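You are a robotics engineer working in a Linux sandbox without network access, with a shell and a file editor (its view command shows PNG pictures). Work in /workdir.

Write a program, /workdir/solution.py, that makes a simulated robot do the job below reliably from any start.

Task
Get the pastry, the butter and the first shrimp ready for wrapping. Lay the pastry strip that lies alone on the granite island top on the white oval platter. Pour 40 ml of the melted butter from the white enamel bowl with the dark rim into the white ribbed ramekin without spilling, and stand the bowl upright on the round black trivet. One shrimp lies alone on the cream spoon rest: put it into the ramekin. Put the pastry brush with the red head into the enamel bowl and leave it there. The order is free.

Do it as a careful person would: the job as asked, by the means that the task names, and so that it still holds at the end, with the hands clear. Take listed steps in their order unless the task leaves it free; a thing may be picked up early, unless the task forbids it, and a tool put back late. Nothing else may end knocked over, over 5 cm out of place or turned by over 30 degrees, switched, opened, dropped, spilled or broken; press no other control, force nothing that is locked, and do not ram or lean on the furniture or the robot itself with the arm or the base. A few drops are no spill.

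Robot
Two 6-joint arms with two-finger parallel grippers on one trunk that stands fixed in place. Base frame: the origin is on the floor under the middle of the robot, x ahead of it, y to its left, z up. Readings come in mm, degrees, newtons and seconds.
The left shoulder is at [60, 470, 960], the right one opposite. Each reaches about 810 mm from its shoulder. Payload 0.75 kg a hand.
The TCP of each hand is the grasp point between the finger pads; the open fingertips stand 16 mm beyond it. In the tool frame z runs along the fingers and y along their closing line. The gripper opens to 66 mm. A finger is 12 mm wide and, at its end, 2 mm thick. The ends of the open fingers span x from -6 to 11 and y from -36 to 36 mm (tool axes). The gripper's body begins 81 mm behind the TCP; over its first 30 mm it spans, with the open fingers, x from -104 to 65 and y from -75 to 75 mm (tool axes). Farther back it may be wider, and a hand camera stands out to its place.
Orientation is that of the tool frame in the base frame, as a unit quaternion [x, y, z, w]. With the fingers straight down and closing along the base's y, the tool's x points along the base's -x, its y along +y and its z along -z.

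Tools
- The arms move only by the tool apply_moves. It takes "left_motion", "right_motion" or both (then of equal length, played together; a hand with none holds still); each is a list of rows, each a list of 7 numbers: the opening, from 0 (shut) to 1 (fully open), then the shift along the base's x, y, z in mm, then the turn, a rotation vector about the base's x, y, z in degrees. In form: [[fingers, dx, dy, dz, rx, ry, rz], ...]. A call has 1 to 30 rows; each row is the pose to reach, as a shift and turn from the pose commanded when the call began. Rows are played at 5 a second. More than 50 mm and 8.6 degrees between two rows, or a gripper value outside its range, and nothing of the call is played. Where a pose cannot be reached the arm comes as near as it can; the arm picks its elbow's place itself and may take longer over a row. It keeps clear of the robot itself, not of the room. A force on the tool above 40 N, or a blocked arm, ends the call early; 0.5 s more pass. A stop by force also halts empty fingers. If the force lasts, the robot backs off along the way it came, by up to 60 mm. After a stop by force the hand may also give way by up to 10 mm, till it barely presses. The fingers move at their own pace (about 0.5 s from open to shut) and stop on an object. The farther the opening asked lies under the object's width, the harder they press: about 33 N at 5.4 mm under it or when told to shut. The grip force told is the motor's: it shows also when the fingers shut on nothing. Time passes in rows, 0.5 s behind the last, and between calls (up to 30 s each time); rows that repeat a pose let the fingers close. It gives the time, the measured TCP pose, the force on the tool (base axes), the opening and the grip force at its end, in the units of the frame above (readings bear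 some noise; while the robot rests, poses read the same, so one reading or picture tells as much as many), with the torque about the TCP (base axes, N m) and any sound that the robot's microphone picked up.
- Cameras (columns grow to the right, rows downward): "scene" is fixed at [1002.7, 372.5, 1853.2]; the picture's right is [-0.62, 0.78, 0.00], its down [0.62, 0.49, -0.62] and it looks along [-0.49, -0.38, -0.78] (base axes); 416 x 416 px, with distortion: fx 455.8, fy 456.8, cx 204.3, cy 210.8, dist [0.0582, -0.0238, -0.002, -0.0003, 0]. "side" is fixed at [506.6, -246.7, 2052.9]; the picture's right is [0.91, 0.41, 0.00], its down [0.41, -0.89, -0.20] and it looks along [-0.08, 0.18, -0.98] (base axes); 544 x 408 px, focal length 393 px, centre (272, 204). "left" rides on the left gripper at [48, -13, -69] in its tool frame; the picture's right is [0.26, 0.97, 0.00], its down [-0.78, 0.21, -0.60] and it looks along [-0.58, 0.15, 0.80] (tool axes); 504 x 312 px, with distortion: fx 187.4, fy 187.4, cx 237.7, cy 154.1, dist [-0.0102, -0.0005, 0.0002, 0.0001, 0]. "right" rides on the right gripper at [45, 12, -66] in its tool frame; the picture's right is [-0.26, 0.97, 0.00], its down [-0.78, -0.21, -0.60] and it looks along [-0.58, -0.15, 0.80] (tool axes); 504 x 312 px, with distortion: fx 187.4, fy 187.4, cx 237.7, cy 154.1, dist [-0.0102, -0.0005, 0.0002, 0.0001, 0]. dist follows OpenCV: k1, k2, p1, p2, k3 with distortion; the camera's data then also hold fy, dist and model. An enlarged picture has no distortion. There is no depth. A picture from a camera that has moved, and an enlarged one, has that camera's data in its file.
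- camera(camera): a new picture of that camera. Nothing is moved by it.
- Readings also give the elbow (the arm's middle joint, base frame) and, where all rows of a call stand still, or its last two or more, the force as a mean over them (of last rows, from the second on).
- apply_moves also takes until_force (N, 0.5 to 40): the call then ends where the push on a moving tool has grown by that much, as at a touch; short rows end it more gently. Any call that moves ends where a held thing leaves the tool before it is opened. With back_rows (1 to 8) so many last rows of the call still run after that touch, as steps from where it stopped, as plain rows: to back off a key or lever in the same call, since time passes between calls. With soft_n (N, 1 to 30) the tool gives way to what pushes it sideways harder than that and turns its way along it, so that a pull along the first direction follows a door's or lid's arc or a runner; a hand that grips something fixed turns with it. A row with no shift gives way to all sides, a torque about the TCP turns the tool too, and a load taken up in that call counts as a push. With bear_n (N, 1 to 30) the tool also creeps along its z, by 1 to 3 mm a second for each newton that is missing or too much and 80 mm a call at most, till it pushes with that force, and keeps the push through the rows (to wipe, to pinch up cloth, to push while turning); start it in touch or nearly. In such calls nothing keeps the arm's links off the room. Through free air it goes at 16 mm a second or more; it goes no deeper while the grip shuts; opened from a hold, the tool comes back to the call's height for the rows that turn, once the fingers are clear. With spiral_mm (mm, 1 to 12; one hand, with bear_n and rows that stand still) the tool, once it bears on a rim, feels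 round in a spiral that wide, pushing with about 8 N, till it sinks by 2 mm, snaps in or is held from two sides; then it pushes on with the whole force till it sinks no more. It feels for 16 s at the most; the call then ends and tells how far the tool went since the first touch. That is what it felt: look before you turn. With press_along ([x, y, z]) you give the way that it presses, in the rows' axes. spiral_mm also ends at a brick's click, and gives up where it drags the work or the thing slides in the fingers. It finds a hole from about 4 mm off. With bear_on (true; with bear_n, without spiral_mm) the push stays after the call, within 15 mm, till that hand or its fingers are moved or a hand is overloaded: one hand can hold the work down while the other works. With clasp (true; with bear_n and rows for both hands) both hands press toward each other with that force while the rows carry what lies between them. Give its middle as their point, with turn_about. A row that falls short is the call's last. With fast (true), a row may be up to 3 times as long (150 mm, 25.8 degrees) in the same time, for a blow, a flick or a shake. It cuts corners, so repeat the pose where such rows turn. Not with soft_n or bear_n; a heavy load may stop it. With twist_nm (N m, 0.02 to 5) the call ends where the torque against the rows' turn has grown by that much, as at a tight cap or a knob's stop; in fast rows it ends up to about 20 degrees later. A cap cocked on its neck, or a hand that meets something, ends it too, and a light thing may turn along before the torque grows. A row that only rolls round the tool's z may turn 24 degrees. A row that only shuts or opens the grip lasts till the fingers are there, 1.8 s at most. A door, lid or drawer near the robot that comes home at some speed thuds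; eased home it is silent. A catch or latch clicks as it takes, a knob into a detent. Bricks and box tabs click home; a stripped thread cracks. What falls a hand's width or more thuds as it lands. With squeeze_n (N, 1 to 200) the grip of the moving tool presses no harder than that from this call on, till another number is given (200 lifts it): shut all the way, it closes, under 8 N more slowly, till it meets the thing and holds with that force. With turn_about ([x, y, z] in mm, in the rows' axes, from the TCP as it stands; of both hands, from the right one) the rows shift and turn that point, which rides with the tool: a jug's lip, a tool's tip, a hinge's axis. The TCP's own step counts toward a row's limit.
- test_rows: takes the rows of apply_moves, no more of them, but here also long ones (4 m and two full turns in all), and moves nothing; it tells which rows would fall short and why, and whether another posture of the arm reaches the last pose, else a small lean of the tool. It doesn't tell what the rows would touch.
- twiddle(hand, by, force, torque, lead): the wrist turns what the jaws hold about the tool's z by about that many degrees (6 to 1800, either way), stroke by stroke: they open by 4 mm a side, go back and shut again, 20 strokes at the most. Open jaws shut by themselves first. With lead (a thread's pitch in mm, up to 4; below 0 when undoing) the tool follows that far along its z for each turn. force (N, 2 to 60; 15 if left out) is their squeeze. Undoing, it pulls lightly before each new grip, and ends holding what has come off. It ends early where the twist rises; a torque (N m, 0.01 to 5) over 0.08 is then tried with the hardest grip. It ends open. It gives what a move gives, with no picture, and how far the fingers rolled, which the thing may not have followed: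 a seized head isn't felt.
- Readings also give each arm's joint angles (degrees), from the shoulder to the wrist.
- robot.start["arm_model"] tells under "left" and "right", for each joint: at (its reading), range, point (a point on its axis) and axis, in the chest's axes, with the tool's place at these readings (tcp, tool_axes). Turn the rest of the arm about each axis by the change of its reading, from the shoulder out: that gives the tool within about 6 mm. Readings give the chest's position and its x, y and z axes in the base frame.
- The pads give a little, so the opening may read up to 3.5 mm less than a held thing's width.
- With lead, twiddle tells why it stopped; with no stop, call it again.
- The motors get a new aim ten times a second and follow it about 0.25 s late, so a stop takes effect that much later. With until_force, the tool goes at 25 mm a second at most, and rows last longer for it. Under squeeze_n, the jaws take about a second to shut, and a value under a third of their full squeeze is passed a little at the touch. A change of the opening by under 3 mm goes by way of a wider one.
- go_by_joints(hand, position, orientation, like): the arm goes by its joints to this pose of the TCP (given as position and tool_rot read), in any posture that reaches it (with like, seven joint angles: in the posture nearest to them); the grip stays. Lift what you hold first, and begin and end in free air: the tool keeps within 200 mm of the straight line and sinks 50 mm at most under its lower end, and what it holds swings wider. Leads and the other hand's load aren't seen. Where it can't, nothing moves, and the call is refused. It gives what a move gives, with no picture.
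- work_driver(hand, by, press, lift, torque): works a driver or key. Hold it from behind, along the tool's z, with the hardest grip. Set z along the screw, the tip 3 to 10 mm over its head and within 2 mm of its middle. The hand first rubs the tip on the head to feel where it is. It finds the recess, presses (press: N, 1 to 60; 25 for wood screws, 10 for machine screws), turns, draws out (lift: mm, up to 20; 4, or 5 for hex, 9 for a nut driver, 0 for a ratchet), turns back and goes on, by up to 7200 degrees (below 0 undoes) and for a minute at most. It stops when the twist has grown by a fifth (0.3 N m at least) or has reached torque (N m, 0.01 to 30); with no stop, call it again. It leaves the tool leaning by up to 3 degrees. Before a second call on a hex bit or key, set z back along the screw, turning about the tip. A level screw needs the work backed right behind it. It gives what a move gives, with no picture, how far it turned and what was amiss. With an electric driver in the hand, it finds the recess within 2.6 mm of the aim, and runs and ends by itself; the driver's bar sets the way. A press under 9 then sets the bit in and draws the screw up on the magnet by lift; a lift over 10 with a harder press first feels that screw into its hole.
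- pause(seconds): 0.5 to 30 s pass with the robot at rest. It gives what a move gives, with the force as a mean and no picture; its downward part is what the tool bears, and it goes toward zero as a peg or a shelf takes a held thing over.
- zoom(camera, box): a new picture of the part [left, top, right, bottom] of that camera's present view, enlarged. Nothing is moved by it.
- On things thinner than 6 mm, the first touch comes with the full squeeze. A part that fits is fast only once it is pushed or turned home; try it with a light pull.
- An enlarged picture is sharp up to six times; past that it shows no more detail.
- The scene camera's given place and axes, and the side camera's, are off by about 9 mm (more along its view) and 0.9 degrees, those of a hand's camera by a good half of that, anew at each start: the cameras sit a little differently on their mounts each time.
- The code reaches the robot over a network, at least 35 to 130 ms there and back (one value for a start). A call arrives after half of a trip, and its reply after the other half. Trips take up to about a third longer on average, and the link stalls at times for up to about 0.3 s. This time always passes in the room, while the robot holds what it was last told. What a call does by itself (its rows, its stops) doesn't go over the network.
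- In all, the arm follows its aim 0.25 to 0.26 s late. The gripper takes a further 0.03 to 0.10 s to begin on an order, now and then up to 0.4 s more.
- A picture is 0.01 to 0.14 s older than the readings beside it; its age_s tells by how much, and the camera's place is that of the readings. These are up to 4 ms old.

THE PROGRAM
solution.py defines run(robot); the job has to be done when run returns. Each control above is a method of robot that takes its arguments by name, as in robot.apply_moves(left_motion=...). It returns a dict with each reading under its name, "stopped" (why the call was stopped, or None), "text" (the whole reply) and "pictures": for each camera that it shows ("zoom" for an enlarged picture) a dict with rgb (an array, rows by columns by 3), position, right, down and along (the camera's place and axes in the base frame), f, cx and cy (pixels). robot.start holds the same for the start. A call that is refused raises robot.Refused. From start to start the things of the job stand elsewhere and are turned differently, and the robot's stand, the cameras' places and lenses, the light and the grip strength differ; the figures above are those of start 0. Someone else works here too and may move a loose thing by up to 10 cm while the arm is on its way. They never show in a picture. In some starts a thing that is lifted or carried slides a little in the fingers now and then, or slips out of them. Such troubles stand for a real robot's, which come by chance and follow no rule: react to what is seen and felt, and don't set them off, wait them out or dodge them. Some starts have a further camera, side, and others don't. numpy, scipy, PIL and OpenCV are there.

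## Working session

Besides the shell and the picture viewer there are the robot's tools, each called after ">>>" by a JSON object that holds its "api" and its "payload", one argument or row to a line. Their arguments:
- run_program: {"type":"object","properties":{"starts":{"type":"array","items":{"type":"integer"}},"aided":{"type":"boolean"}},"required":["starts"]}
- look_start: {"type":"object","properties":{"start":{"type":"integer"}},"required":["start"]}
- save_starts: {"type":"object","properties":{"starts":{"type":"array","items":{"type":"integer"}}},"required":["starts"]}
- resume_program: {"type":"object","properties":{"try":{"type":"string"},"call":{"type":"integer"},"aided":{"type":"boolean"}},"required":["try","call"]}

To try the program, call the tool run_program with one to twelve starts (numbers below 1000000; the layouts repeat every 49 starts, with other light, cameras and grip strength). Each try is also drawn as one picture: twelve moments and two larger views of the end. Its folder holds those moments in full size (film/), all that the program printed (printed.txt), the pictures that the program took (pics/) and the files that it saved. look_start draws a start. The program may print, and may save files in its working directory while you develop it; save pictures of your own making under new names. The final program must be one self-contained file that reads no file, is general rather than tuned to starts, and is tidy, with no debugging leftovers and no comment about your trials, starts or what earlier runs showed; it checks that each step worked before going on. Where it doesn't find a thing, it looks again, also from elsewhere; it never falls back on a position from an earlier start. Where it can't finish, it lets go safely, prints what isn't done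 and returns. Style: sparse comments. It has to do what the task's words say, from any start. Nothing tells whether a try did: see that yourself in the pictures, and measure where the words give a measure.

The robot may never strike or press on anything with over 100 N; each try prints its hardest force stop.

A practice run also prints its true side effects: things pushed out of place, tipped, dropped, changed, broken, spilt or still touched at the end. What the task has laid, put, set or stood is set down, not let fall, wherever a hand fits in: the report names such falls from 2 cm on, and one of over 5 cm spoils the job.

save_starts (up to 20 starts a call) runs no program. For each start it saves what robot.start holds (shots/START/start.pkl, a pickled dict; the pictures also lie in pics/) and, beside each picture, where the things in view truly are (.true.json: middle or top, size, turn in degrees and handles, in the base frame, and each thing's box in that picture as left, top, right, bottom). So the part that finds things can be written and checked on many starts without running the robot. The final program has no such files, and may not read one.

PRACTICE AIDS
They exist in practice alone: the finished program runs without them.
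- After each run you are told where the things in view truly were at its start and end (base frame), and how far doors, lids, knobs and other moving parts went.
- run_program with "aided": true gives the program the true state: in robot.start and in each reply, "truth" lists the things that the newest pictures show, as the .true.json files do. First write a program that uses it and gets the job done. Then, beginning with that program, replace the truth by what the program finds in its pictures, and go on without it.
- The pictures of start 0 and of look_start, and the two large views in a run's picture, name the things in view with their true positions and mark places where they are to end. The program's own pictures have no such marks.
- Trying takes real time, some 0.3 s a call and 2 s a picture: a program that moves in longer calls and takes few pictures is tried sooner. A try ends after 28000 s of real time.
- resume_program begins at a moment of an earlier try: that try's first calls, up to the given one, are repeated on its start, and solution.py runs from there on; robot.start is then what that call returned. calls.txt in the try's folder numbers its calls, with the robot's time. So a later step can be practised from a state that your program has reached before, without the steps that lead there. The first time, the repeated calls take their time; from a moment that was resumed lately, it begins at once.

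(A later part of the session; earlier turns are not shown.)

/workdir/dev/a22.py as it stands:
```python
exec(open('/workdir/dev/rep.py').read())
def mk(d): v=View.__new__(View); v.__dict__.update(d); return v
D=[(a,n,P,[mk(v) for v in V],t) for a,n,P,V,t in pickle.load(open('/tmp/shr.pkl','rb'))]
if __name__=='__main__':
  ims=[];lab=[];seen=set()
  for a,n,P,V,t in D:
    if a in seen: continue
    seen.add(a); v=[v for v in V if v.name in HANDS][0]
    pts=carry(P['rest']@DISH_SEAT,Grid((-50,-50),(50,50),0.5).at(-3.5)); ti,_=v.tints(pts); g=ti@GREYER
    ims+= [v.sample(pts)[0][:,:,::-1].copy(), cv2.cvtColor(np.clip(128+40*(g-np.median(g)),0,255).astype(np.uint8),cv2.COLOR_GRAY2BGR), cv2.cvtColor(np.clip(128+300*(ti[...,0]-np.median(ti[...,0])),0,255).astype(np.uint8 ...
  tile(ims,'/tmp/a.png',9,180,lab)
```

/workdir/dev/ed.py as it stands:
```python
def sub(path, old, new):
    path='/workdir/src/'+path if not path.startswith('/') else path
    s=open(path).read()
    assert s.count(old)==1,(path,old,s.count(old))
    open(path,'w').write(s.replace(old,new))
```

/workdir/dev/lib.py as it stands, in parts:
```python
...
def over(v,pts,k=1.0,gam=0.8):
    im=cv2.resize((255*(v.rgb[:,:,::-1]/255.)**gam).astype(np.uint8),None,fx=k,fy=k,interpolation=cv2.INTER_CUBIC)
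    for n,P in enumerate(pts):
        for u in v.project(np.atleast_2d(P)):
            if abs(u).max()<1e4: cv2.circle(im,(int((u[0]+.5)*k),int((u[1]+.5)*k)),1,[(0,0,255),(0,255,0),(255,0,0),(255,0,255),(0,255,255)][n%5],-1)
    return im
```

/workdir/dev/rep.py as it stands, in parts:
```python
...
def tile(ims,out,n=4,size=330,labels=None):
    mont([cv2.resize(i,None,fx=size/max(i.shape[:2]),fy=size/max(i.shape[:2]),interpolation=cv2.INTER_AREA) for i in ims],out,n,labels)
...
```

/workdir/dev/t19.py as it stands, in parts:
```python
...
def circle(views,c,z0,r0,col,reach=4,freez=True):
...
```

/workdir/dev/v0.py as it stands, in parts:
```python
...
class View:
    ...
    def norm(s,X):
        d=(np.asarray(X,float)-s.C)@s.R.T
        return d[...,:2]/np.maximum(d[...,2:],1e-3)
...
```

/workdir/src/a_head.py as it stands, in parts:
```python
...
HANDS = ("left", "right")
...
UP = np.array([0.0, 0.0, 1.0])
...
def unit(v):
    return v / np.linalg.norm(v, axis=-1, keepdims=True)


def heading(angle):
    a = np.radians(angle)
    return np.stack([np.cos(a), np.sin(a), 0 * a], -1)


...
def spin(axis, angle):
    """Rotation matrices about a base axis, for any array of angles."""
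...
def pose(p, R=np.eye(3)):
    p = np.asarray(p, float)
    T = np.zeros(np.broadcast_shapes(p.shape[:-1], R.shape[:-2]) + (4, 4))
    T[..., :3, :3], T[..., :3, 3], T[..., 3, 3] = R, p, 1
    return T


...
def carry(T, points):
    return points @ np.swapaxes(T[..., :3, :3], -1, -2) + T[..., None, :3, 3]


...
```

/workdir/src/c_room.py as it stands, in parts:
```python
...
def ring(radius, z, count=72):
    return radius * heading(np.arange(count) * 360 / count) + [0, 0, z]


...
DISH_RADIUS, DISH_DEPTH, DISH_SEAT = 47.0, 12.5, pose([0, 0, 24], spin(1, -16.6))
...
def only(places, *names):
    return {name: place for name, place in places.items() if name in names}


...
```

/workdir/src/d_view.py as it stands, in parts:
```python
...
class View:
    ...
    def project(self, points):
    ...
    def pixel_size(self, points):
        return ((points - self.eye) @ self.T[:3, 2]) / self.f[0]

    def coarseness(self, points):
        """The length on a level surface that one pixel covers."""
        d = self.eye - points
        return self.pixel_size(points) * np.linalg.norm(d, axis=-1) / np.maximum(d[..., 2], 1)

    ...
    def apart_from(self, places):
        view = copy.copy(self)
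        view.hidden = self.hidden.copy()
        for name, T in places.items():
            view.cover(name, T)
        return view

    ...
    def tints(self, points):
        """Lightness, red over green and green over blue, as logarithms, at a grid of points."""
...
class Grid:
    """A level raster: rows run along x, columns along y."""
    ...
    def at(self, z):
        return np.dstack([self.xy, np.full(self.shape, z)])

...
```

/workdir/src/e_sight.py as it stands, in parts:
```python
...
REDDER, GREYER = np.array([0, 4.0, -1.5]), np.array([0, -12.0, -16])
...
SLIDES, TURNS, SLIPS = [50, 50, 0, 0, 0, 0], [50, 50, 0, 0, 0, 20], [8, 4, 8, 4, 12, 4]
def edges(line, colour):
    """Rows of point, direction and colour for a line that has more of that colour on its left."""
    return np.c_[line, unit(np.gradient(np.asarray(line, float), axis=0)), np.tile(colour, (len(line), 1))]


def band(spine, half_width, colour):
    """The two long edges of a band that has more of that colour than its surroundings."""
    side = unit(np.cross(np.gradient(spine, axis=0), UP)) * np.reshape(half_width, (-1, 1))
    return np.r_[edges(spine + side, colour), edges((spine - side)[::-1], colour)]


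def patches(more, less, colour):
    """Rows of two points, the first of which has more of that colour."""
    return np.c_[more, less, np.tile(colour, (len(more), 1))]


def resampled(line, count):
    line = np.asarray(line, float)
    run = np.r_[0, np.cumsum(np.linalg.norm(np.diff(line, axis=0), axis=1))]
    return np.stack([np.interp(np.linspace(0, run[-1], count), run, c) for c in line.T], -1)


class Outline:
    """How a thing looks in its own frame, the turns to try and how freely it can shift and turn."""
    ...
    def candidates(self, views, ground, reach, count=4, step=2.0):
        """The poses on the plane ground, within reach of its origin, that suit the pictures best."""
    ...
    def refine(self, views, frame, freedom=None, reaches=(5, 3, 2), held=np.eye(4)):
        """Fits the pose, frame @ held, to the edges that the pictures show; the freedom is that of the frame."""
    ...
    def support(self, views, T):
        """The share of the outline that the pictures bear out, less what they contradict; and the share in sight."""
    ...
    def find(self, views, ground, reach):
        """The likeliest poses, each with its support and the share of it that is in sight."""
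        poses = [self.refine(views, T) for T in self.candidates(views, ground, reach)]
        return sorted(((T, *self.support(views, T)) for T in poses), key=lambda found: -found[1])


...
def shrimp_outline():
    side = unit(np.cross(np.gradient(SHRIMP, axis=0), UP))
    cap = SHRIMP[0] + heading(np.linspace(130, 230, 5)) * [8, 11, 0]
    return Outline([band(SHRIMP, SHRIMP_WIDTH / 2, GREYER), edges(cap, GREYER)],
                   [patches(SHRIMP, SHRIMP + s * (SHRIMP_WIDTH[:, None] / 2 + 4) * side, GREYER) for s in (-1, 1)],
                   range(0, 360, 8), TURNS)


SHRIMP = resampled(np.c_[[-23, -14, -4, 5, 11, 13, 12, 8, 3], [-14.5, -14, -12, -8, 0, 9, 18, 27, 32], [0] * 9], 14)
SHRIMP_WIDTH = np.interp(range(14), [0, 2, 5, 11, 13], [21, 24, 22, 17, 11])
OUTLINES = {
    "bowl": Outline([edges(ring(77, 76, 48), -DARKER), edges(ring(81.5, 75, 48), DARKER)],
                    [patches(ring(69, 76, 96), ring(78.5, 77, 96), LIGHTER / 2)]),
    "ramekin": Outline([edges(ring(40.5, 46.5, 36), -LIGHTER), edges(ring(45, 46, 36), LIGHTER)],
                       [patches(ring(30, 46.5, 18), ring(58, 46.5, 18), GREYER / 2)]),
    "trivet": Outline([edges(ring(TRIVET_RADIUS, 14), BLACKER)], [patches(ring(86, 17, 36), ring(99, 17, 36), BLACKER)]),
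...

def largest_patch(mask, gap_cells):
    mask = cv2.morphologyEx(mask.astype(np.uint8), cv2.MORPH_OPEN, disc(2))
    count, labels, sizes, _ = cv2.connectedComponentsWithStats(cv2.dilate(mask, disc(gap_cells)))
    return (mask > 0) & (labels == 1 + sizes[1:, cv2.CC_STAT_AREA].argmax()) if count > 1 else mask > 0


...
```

```bash
cd /workdir/dev; cat > a23.py <<'EOF'
__name__='x'
exec(open('/workdir/dev/a22.py').read())
G0=GREYER.copy()
def unglare(v,pts,k):
    t,sh=v.tints(pts[None])
    if sh.sum()>5: v.colours=v.colours+np.maximum(v.colours[...,:1]-np.median(t[sh][:,0]),0)*np.float32([0,0,k])
    return v
REF={}; ims=[];lab=[]
for k,sc in ((0.55,0.8),(0,1),(0.45,1),(0.7,0.6),(0.7,1)):
    GREYER[:]=G0*sc; o=shrimp_outline(); out=[]
    for a,n,P,V,t in D:
        if a.endswith('start20') or a.endswith('start1'): continue
        dish=P['rest']@DISH_SEAT@pose([0,0,-3.5]); row=[]
        for j,keep in enumerate((lambda v:True, lambda v:v.name!='side', lambda v:v.name in HANDS)):
            W=[unglare(v.apart_from(only(P,'bowl','ramekin')),carry(P['rest']@DISH_SEAT,ring(38,-6)),k) for v in V if keep(v)]
            f=o.find(W,dish,(20,20)); fl=o.find(W,dish@pose(np.zeros(3),spin(0,180)),(20,20))
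            T,s,seen=max(f+fl,key=lambda x:x[1]); REF.setdefault((a,n),f[0][0])
            d=cKDTree(resampled(carry(REF[a,n],SHRIMP),200)).query(carry(T,SHRIMP[3:10]))[0].max()
            row+=[d,s/seen,T[2,2]<0]
            if (k,j)==(0.55,2):
                v=max((v for v in W if v.name in HANDS),key=lambda v:-np.linalg.norm(v.eye-T[:3,3])); c=T[:3,3]; u=v.project(c); h=50/v.pixel_size(c)
                im=over(v,[carry(T,o.points),carry(REF[a,n],o.points)]); x0,y0=np.maximum(u-h,0).astype(int); x1,y1=(u+h).astype(int)
                ims.append(im[y0:y1,x0:x1]); lab.append(f'{a[9:]} {n} {s:.2f} {seen:.1f} {d:.1f}')
        out.append(row)
    out=np.array(out); np.set_printoptions(precision=2); print(k,sc,'mean',out.mean(0),'\n  min',out.min(0),'\n  max',out.max(0))
tile(ims,'/tmp/a.png',5,300,lab)
EOF
time python3 a23.py
```

```text
0.55 0.8 mean [0.42 0.81 0.1  1.   0.81 0.2  2.25 0.79 0.4 ] 
  min [0.17 0.68 0.   0.17 0.64 0.   0.16 0.64 0.  ] 
  max [3.19 0.89 1.   3.42 0.93 1.   4.46 0.91 1.  ]
0 1 mean [1.18 0.8  0.15 2.12 0.76 0.15 4.85 0.7  0.3 ] 
  min [0.19 0.56 0.   0.19 0.56 0.   0.21 0.41 0.  ] 
  max [ 3.92  0.96  1.   10.12  0.94  1.   24.27  0.94  1.  ]
0.45 1 mean [1.21 0.84 0.2  1.49 0.83 0.3  2.75 0.81 0.35] 
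  min [0.16 0.7  0.   0.17 0.69 0.   0.16 0.6  0.  ] 
  max [4.24 0.92 1.   4.6  0.96 1.   5.18 0.93 1.  ]
0.7 0.6 mean [0.71 0.74 0.15 1.02 0.76 0.25 2.18 0.75 0.5 ] 
  min [0.13 0.68 0.   0.16 0.7  0.   0.2  0.63 0.  ] 
  max [2.5  0.8  1.   3.58 0.86 1.   5.21 0.85 1.  ]
0.7 1 mean [1.39 0.83 0.3  1.27 0.84 0.25 2.44 0.84 0.4 ] 
  min [0.17 0.76 0.   0.17 0.76 0.   0.14 0.73 0.  ] 
  max [5.97 0.89 1.   3.94 0.94 1.   4.9  0.92 1.  ]
real	0m53.427s
user	0m53.391s
sys	0m0.199s
```

View /tmp/a.png

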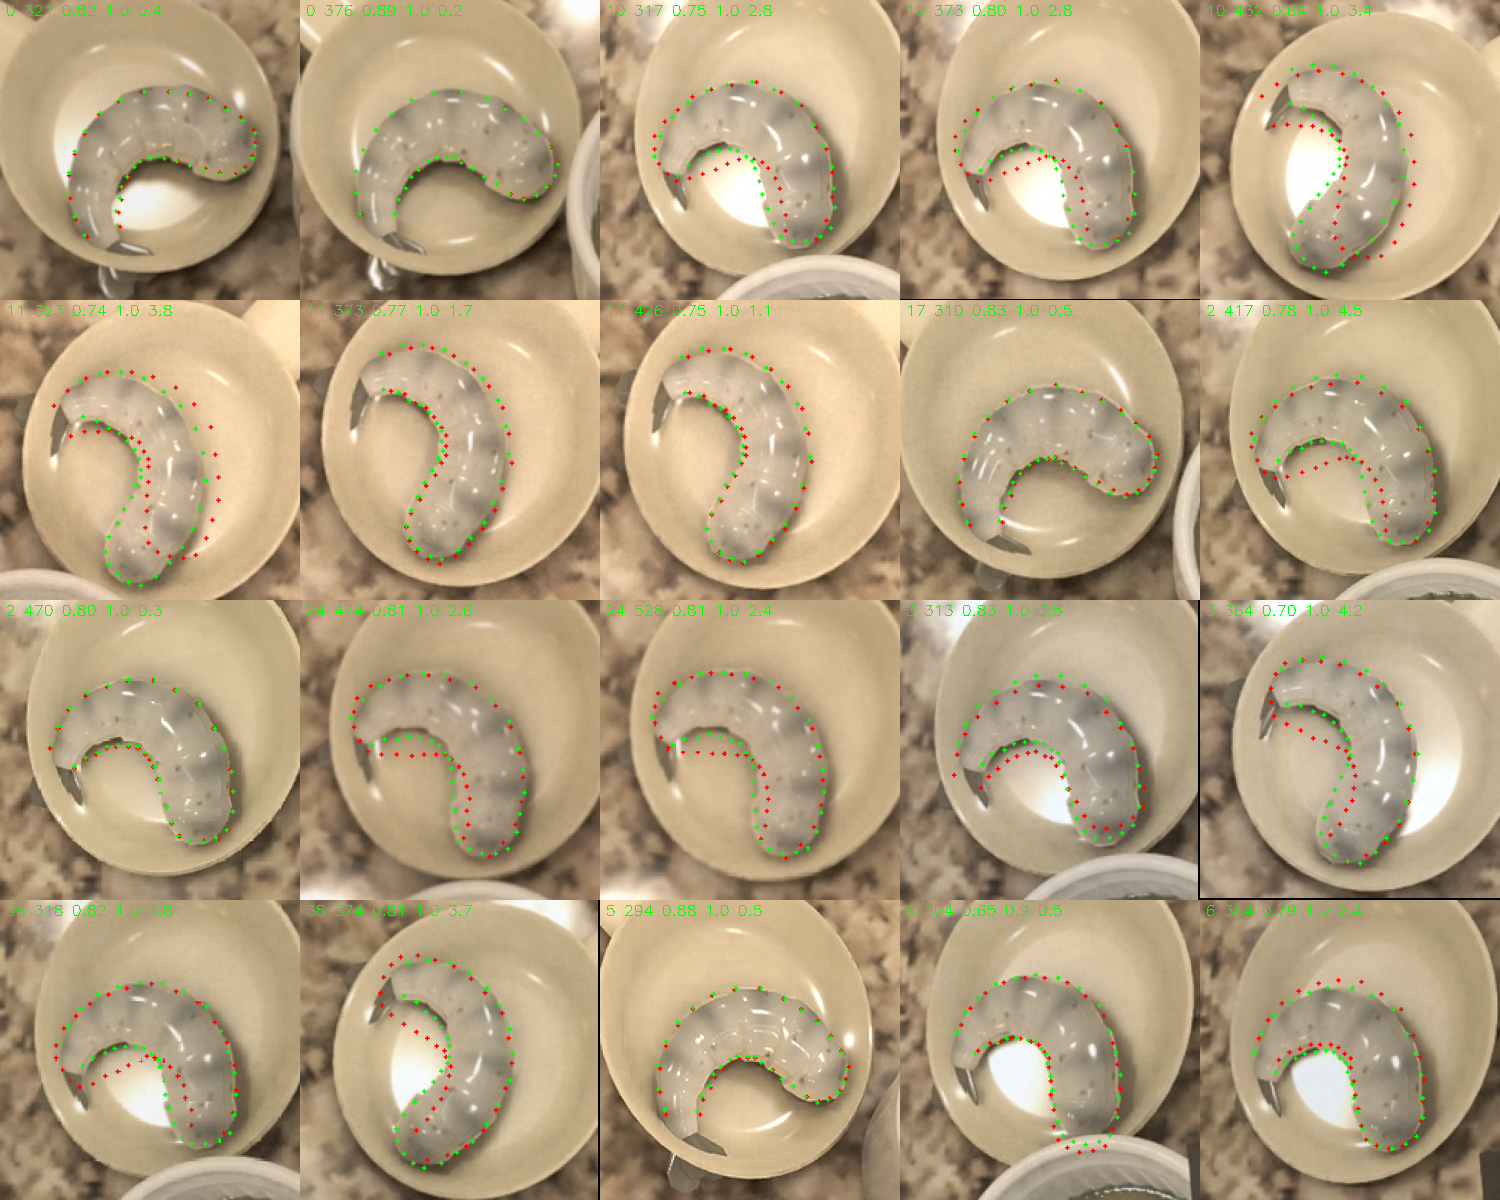

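```bash
cd /workdir/dev; cat > a24.py <<'EOF'
__name__='x'
exec(open('/workdir/dev/a22.py').read())
def unglare(v,pts,k):
    t,sh=v.tints(pts[None])
    if sh.sum()>5: v.colours=v.colours+np.maximum(v.colours[...,:1]-np.median(t[sh][:,0]),0)*np.float32([0,0,k])
    return v
ims=[];lab=[]; o=OUTLINES['shrimp']
for a,n,P,V,t in D:
    if (a[9:],n) not in [('11',323),('2',417),('24',474),('38',318),('10',432),('5',294)]: continue
    dish=P['rest']@DISH_SEAT@pose([0,0,-3.5])
    W=[unglare(v.apart_from(only(P,'bowl','ramekin')),carry(P['rest']@DISH_SEAT,ring(38,-6)),0.55) for v in V]
    T=o.find(W,dish,(20,20))[0][0]; G=Grid((-50,-50),(50,50),0.33)
    for v in W:
        ti,sh=v.tints(carry(T,G.at(0)))
        if sh.mean()<0.4: continue
        g=ti@GREYER; im=cv2.cvtColor(np.clip(90+50*(g-np.median(g)),0,255).astype(np.uint8)*sh,cv2.COLOR_GRAY2BGR)
        for p in o.points: cv2.circle(im,(int((p[1]+50)/.33),int((p[0]+50)/.33)),1,(0,0,255),-1)
        ims.append(im); lab.append(f'{a[9:]} {v.name} {o.support([v],T)[0]:.2f}')
tile(ims,'/tmp/a.png',6,270,lab)
EOF
python3 a24.py
```

```text
(no output)
```

View /tmp/a.png

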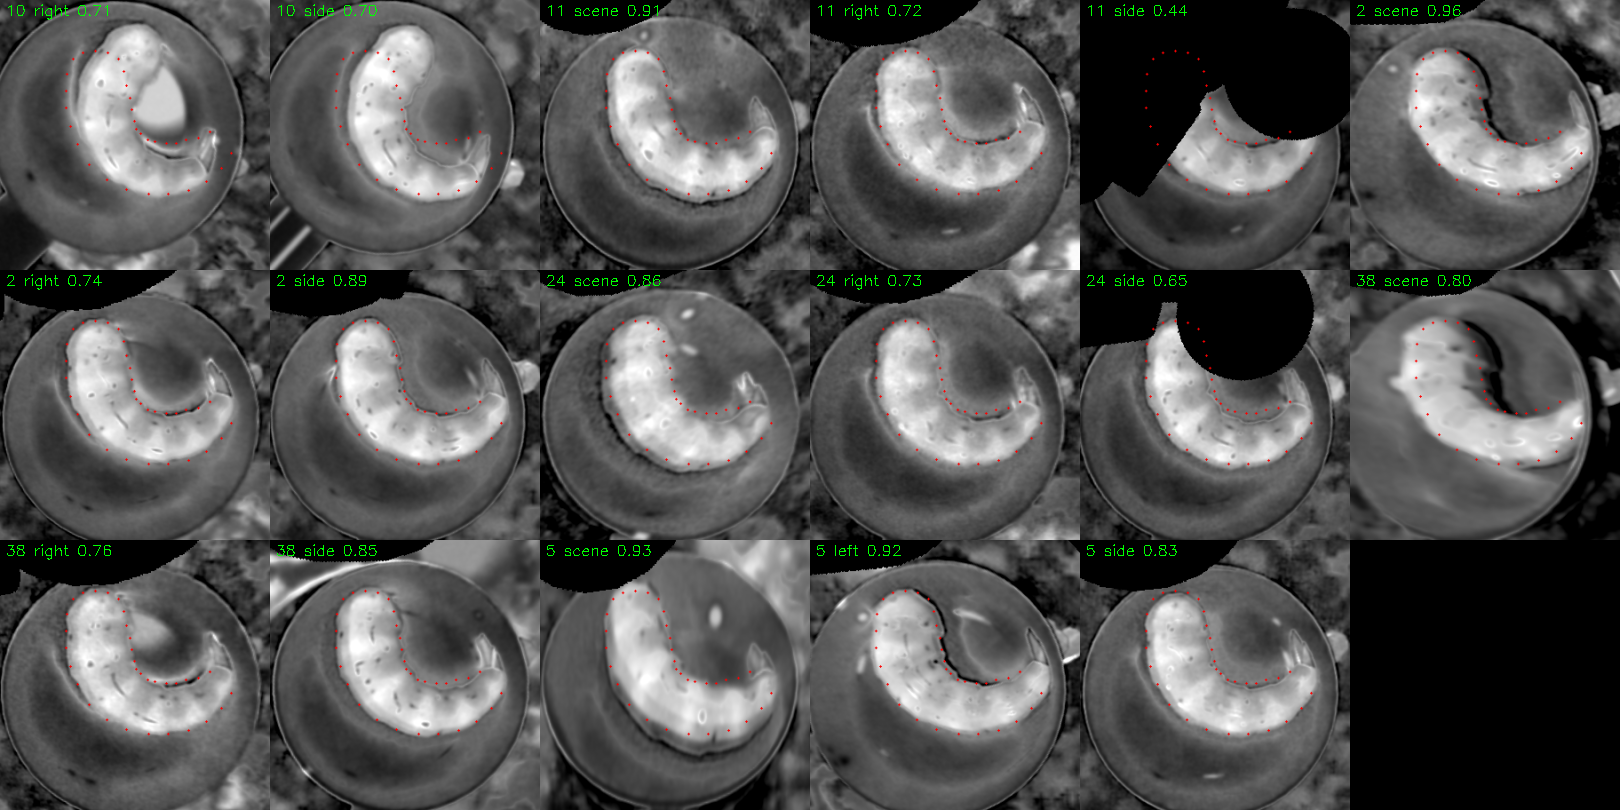

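```bash
cd /workdir/dev; cat > a23.py <<'EOF'
__name__='x'
exec(open('/workdir/dev/a22.py').read())
import inspect as I
src=open('/workdir/src/e_sight.py').read()
G0=GREYER.copy()
def unglare(v,pts,k):
    t,sh=v.tints(pts[None])
    if sh.sum()>5: v.colours=v.colours+np.maximum(v.colours[...,:1]-np.median(t[sh][:,0]),0)*np.float32([0,0,k])
    return v
REF={}; ims=[];lab=[]
def outline(sc,extra):
    GREYER[:]=G0*sc
    side = unit(np.cross(np.gradient(SHRIMP, axis=0), UP))
    cap = SHRIMP[0] + heading(np.linspace(130, 230, 5)) * [8, 11, 0]
    w=SHRIMP_WIDTH[:, None] / 2
    if not extra: A=[patches(SHRIMP, SHRIMP + s * (w + 4) * side, GREYER) for s in (-1, 1)]
    else: A=[patches(SHRIMP+s*(w-a)*side, SHRIMP + s * (w + 4) * side, GREYER) for s in (-1, 1) for a in extra]+[patches(SHRIMP[0]+0.55*(cap-SHRIMP[0]),SHRIMP[0]+1.5*(cap-SHRIMP[0]),GREYER)]*2
    return Outline([band(SHRIMP, SHRIMP_WIDTH / 2, GREYER), edges(cap, GREYER)],A,range(0, 360, 5), TURNS)
for k,sc,extra,step,raw in ((0.45,0.6,(4,),1,0),(0.45,0.6,(4,),1,1),(0.45,0.6,None,1,0),(0.3,0.5,(4,),1,0),(0.3,0.5,(4,),1,1),(0,0.6,(4,),1,0)):
    o=outline(sc,extra); out=[]
    for a,n,P,V,t in D:
        if a.endswith('start20') or a.endswith('start1'): continue
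        dish=P['rest']@DISH_SEAT@pose([0,0,-3.5]); row=[]
        for j,keep in enumerate((lambda v:True, lambda v:v.name!='side', lambda v:v.name in HANDS)):
            W=[unglare(v.apart_from(only(P,'bowl','ramekin')),carry(P['rest']@DISH_SEAT,ring(38,-6)),k) for v in V if keep(v)]
            f=[]
            for fl in (0,180):
                for T in o.candidates(W,dish@pose(np.zeros(3),spin(0,fl)),(16,16),3,step):
                    if not raw: T=o.refine(W,T)
                    f.append((T,*o.support(W,T)))
            T,s,seen=max(f,key=lambda x:x[1]); REF.setdefault((a,n),T)
            d=cKDTree(resampled(carry(REF[a,n],SHRIMP),200)).query(carry(T,SHRIMP[3:10]))[0].max()
            row+=[d,s/seen,T[2,2]<0]
            if (k,j,raw,extra)==(0.45,2,0,(4,)):
                v=max((v for v in W if v.name in HANDS),key=lambda v:-np.linalg.norm(v.eye-T[:3,3])); c=T[:3,3]; u=v.project(c); h=50/v.pixel_size(c)
                im=over(v,[carry(T,o.points),carry(REF[a,n],o.points)]); x0,y0=np.maximum(u-h,0).astype(int); x1,y1=(u+h).astype(int)
                ims.append(im[y0:y1,x0:x1]); lab.append(f'{a[9:]} {n} {s:.2f} {seen:.1f} {d:.1f}')
        out.append(row)
    out=np.array(out); np.set_printoptions(precision=2); print(k,sc,extra,raw,'mean',out.mean(0),'\n  min',out.min(0),'\n  max',out.max(0))
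tile(ims,'/tmp/a.png',5,300,lab)
EOF
time python3 a23.py
```

```text
0.45 0.6 (4,) 0 mean [0.17 0.73 0.1  1.1  0.72 0.25 2.21 0.68 0.55] 
  min [0.17 0.58 0.   0.18 0.47 0.   0.16 0.47 0.  ] 
  max [0.17 0.82 1.   6.5  0.87 1.   6.5  0.83 1.  ]
0.45 0.6 (4,) 1 mean [1.75 0.75 0.1  2.22 0.74 0.15 3.43 0.72 0.4 ] 
  min [0.46 0.6  0.   0.58 0.51 0.   1.26 0.51 0.  ] 
  max [3.48 0.85 1.   8.32 0.86 1.   8.32 0.88 1.  ]
0.45 0.6 None 0 mean [0.56 0.74 0.1  1.37 0.73 0.2  2.27 0.68 0.45] 
  min [0.15 0.58 0.   0.18 0.51 0.   0.18 0.51 0.  ] 
  max [3.65 0.84 1.   5.95 0.88 1.   5.95 0.89 1.  ]
0.3 0.5 (4,) 0 mean [0.39 0.66 0.1  2.03 0.64 0.25 3.93 0.59 0.4 ] 
  min [0.17 0.51 0.   0.2  0.34 0.   0.18 0.34 0.  ] 
  max [ 1.02  0.77  1.   23.01  0.8   1.   24.86  0.77  1.  ]
0.3 0.5 (4,) 1 mean [1.64 0.68 0.05 2.24 0.66 0.15 2.9  0.62 0.3 ] 
  min [0.34 0.53 0.   0.83 0.41 0.   0.58 0.41 0.  ] 
  max [4.45 0.79 1.   8.32 0.81 1.   8.32 0.83 1.  ]
0 0.6 (4,) 0 mean [1.13 0.72 0.05 2.24 0.67 0.15 5.61 0.59 0.4 ] 
  min [0.23 0.52 0.   0.2  0.41 0.   0.2  0.41 0.  ] 
  max [ 3.57  0.87  1.   17.33  0.86  1.   20.    0.87  1.  ]
real	1m27.100s
user	1m26.570s
sys	0m0.313s
```

View /tmp/a.png

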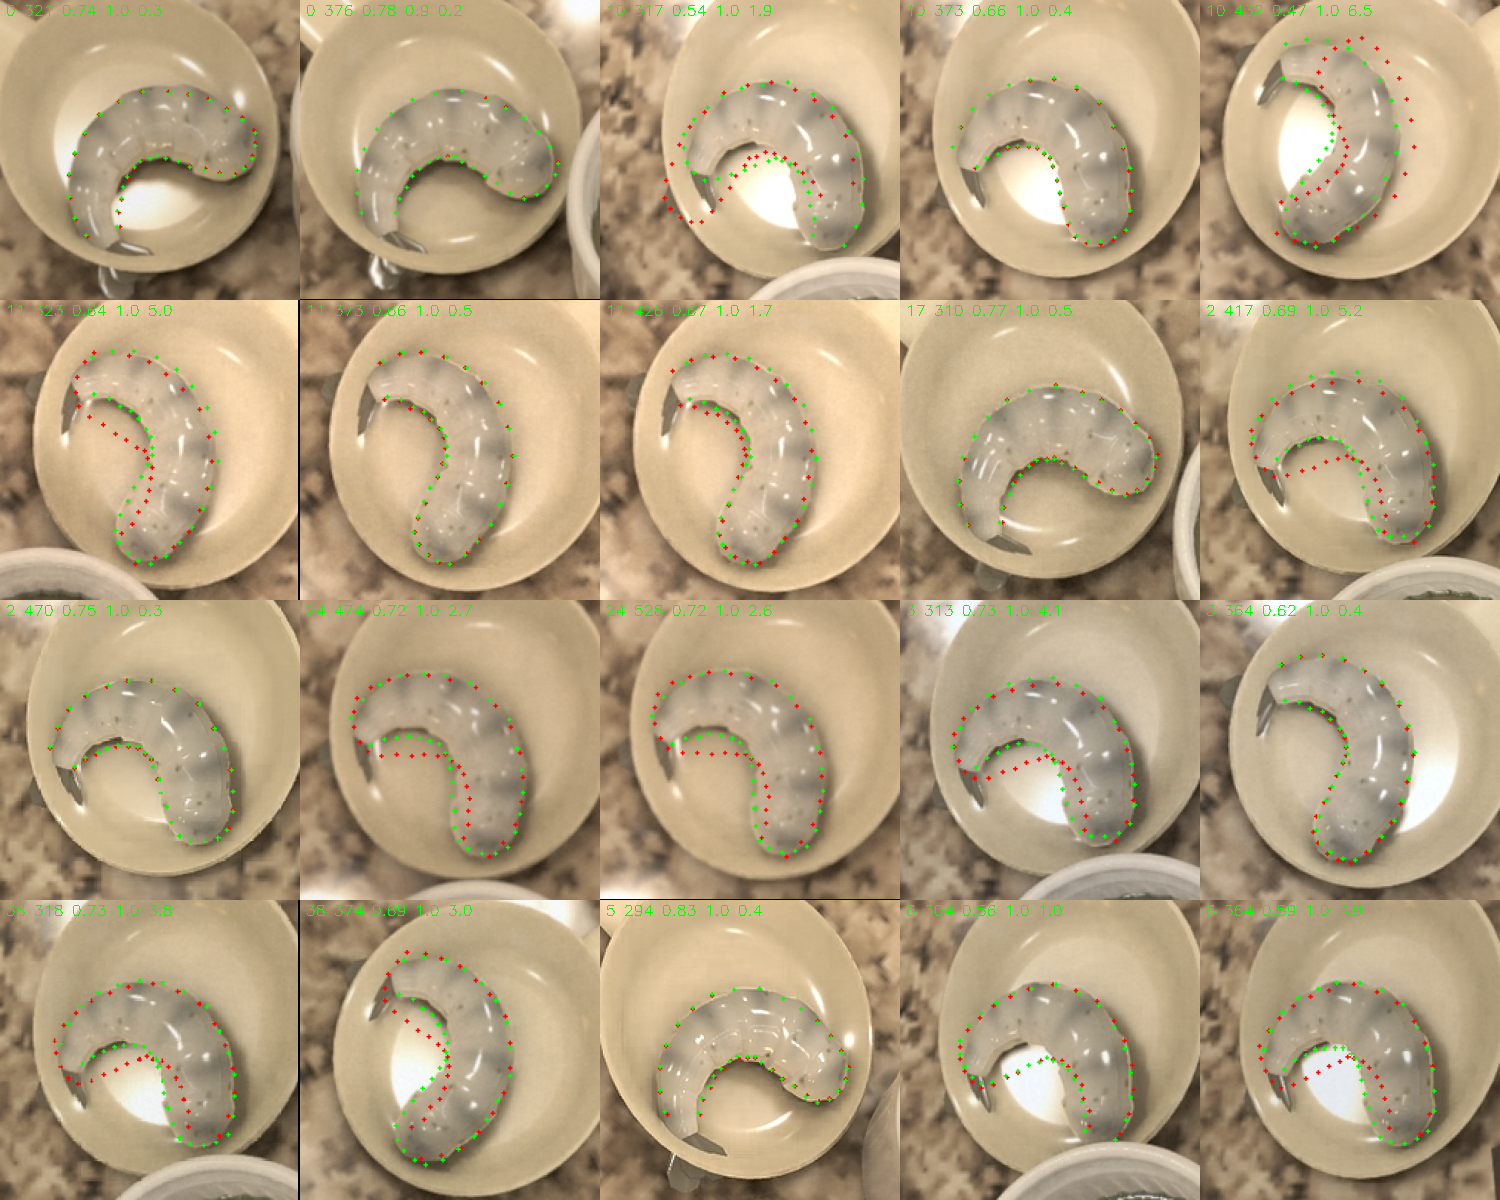

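```bash
cd /workdir/dev; cat > a25.py <<'EOF'
__name__='x'
exec(open('/workdir/dev/a22.py').read())
from scipy.optimize import minimize
o=OUTLINES['shrimp']; X=[];Y=[];S=[]
G=Grid((-44,-44),(44,44),1.0)
for a,n,P,V,t in D:
    if a.endswith('start20') or a.endswith('start1'): continue
    dish=P['rest']@DISH_SEAT@pose([0,0,-3.5]); W=[v.apart_from(only(P,'bowl','ramekin')) for v in V]
    T=o.refine([v for v in W if v.name in('side','scene')] or W,dish@pose([-4.9,2.3,0],spin(2,5)))
    pts=carry(dish,G.at(0)); sp=resampled(carry(T,SHRIMP),140); d,i=cKDTree(sp).query(pts); d=d-np.interp(i/10,range(14),SHRIMP_WIDTH)/2
    for v in W:
        ti,sh=v.tints(pts); sh&=np.hypot(*G.xy.transpose(2,0,1))<41
        if sh.mean()<0.35 or v.coarseness(dish[:3,3])>3: continue
        rt,rs=v.tints(carry(P['rest']@DISH_SEAT,ring(38,-6))[None]); ti=ti-np.median(rt[rs],0)
        k=sh&(abs(d)>2)&(i>3)&(i<136)|(sh&(d>6)); X.append(ti[k]); Y.append(d[k]<0); S.append((a,v.name,ti,sh))
X=np.concatenate(X);Y=np.concatenate(Y)
np.set_printoptions(precision=3); print(np.percentile(X[Y],[5,25,50,75,95],axis=0),np.percentile(X[~Y],[5,25,50,75,95],axis=0),sep='\n')
for nm,F in (('lin',lambda X:X),('col',lambda X:X[...,1:]),('hinge',lambda X:np.concatenate([X,np.maximum(X[...,:1],0)],-1)),('hinge2',lambda X:np.concatenate([X[...,1:],np.maximum(X[...,:1],0)],-1))):
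    A=np.c_[F(X)[::3],np.ones(len(X[::3]))]; y=2.*Y[::3]-1
    w=minimize(lambda w:np.mean(np.logaddexp(0,-y*(A@w*10))),np.zeros(A.shape[1])).x*10; print(nm,w,'err',np.mean(y*(A@w)<0))
    if nm=='hinge': Wh,Fh=w,F
    if nm=='lin': Wl=w
ims=[];lab=[]
for a,nm,ti,sh in S[::2][:27]:
    for z in (ti@Wl[:3]+Wl[3],Fh(ti)@Wh[:-1]+Wh[-1]): ims.append(cv2.cvtColor((np.clip(128+40*z,0,255)*sh).astype(np.uint8),cv2.COLOR_GRAY2BGR)); lab.append(a[9:]+nm)
tile(ims,'/tmp/a.png',10,160,lab)
EOF
time python3 a25.py
```

```text
[[-0.282 -0.065 -0.142]
 [-0.098 -0.051 -0.118]
 [ 0.006 -0.044 -0.107]
 [ 0.076 -0.035 -0.095]
 [ 0.146 -0.02  -0.07 ]]
[[-0.363 -0.023 -0.072]
 [-0.    -0.007 -0.033]
 [ 0.062 -0.003 -0.014]
 [ 0.139  0.002  0.003]
 [ 0.24   0.015  0.022]]
lin [  -9.328   76.012 -103.588   -5.794] err 0.045767758400680564
col [ 35.091 -67.737  -4.403] err 0.06459257458832107
hinge [   2.999   62.742 -134.634  -49.714   -4.762] err 0.020805736160904174
hinge2 [  71.095 -137.582  -45.175   -5.067] err 0.02138907455793887
real	0m2.332s
user	0m2.065s
sys	0m0.172s
```

View /tmp/a.png

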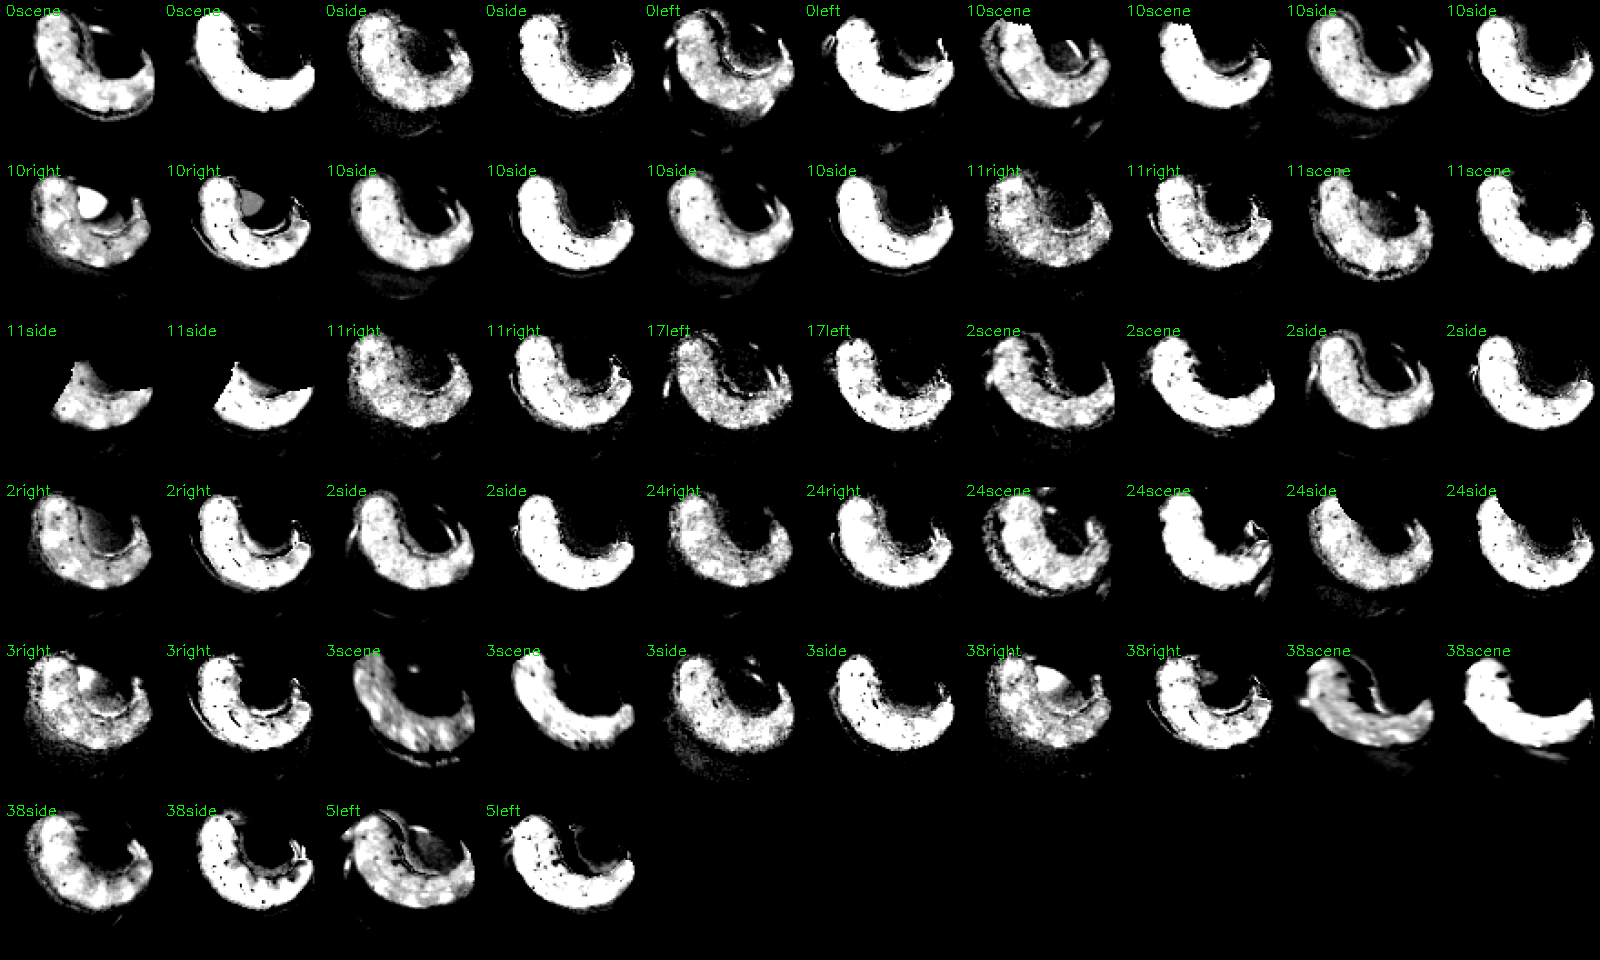

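```bash
cd /workdir/dev; cat > /tmp/e.py <<'EOF'
import sys; sys.path.insert(0,'/workdir/dev')
from ed import sub
sub('e_sight.py','''def largest_patch(mask, gap_cells):''','''def without_glare(view, rest):
    """A copy in which whatever is in the spoon rest's dish is either plain cream or plain shrimp."""
    rim = carry(rest @ DISH_SEAT, ring(42, -3))
    tints, shown = view.tints(rim[None])
    if shown.sum() < 10:
        return view
    cream, dish, view = np.median(tints[shown], 0), np.zeros_like(view.hidden), copy.copy(view)
    cv2.fillConvexPoly(dish, cv2.convexHull(view.project(rim).astype(np.int32)), 1)
    light, red, green = (view.colours[dish > 0] - cream).T
    grey = np.clip(30 * (red / 2 - green - np.maximum(light, 0) / 3) - 0.6, 0, 1) * (light < 0.28)
    view.colours = view.colours.copy()
    view.colours[dish > 0] = cream + grey[:, None] * [0, -0.02, -0.06]
    return view


def largest_patch(mask, gap_cells):''')
EOF
python3 /tmp/e.py
cat > a23.py <<'EOF'
__name__='x'
exec(open('/workdir/dev/a22.py').read())
REF={}; ims=[];lab=[]
def outline(sc,extra,turn):
    side = unit(np.cross(np.gradient(SHRIMP, axis=0), UP))
    cap = SHRIMP[0] + heading(np.linspace(130, 230, 5)) * [8, 11, 0]
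    w=SHRIMP_WIDTH[:, None] / 2
    if not extra: A=[patches(SHRIMP, SHRIMP + s * (w + 4) * side, GREYER) for s in (-1, 1)]
    else: A=[patches(SHRIMP+s*(w-a)*side, SHRIMP + s * (w + 4) * side, GREYER) for s in (-1, 1) for a in extra]+[patches(SHRIMP[0]+0.55*(cap-SHRIMP[0]),SHRIMP[0]+1.5*(cap-SHRIMP[0]),GREYER)]
    return Outline([band(SHRIMP, SHRIMP_WIDTH / 2, GREYER), edges(cap, GREYER)],A,range(0, 360, turn), TURNS)
for c,(extra,turn,step) in enumerate((((4,),5,1),(None,8,2),((4,),8,2),(None,5,1))):
    o=outline(1,extra,turn); out=[]
    for a,n,P,V,t in D:
        if a.endswith('start20') or a.endswith('start1'): continue
        dish=P['rest']@DISH_SEAT@pose([0,0,-3.5]); row=[]
        for j,keep in enumerate((lambda v:True, lambda v:v.name!='side', lambda v:v.name in HANDS)):
            W=[without_glare(v.apart_from(only(P,'bowl','ramekin')),P['rest']) for v in V if keep(v)]
            f=[]
            for fl in (0,180):
                for T in o.candidates(W,dish@pose(np.zeros(3),spin(0,fl)),(16,16),3,step):
                    T=o.refine(W,T); f.append((T,*o.support(W,T)))
            T,s,seen=max(f,key=lambda x:x[1]); REF.setdefault((a,n),T)
            d=cKDTree(resampled(carry(REF[a,n],SHRIMP),200)).query(carry(T,SHRIMP[3:10]))[0].max()
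            row+=[d,s/seen,T[2,2]<0,(s-max(x[1] for x in f if x[0][2,2]*T[2,2]<0))/seen]
            if (c,j)==(1,2):
                v=max((v for v in W if v.name in HANDS),key=lambda v:-np.linalg.norm(v.eye-T[:3,3])); cc=T[:3,3]; u=v.project(cc); h=50/v.pixel_size(cc)
                im=over(v,[carry(T,o.points),carry(REF[a,n],o.points)]); x0,y0=np.maximum(u-h,0).astype(int); x1,y1=(u+h).astype(int)
                ims.append(im[y0:y1,x0:x1]); lab.append(f'{a[9:]} {n} {s:.2f} {seen:.1f} {d:.1f}')
        out.append(row)
    out=np.array(out); np.set_printoptions(precision=2); print(extra,turn,step,'mean',out.mean(0),'\n  min',out.min(0),'\n  max',out.max(0))
tile(ims,'/tmp/a.png',7,220,lab)
EOF
time python3 a23.py
```

```text
Traceback (most recent call last):
  File "/workdir/dev/a23.py", line 21, in <module>
    T=o.refine(W,T); f.append((T,*o.support(W,T)))
  File "/workdir/src/e_sight.py", line 98, in refine
    found = [self.nearest_edges(view, moved(x), reach) for view in views]
                                      ~~~~~^^^
  File "/workdir/src/e_sight.py", line 92, in moved
    return frame @ nudge(x * freedom) @ held
                   ~~~~~^^^^^^^^^^^^^
  File "/workdir/src/a_head.py", line 70, in nudge
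    return pose(x[:3], turn(x[3:]))
                       ~~~~^^^^^^^
TypeError: 'int' object is not callable

real	0m0.872s
user	0m0.715s
sys	0m0.124s
```

View /tmp/a.png

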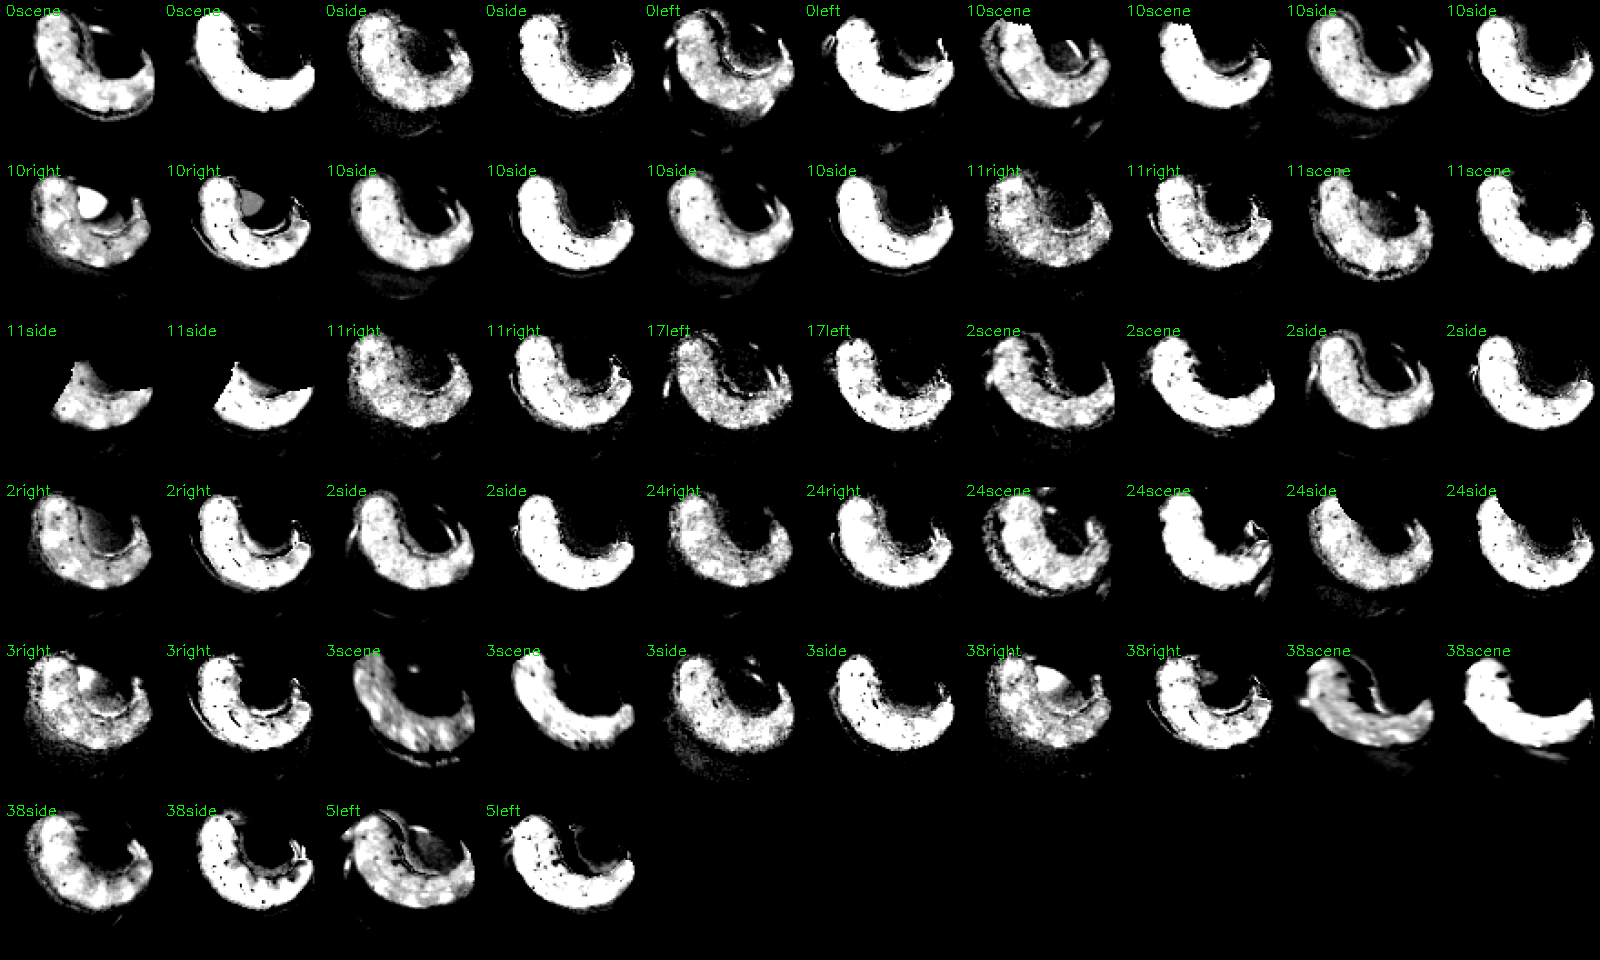

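```bash
cd /workdir/dev; sed -i 's/extra,turn/extra,tn/g; s/360, turn)/360, tn)/' a23.py; time python3 a23.py
```

```text
(4,) 5 1 mean [0.17 0.82 0.   0.18 0.56 0.8  0.   0.16 1.   0.8  0.05 0.15] 
  min [0.17 0.76 0.   0.11 0.21 0.63 0.   0.   0.27 0.62 0.   0.  ] 
  max [0.17 0.9  0.   0.26 1.14 0.89 0.   0.26 4.57 0.94 1.   0.32]
None 8 2 mean [0.25 0.82 0.   0.14 0.55 0.8  0.   0.12 1.23 0.78 0.1  0.12] 
  min [0.15 0.72 0.   0.08 0.2  0.7  0.   0.02 0.2  0.61 0.   0.02] 
  max [0.69 0.89 0.   0.21 1.47 0.89 0.   0.24 3.65 0.91 1.   0.28]
(4,) 8 2 mean [0.24 0.82 0.   0.19 0.55 0.8  0.   0.16 1.38 0.78 0.1  0.15] 
  min [0.15 0.74 0.   0.12 0.2  0.64 0.   0.02 0.2  0.63 0.   0.02] 
  max [0.69 0.89 0.   0.27 1.14 0.87 0.   0.27 4.47 0.94 1.   0.31]
None 5 1 mean [0.39 0.82 0.   0.13 0.57 0.81 0.   0.12 0.93 0.78 0.   0.12] 
  min [0.17 0.74 0.   0.08 0.22 0.7  0.   0.03 0.35 0.6  0.   0.01] 
  max [0.9  0.88 0.   0.2  1.14 0.91 0.   0.19 2.16 0.92 0.   0.25]
real	0m59.632s
user	0m57.414s
sys	0m0.299s
```

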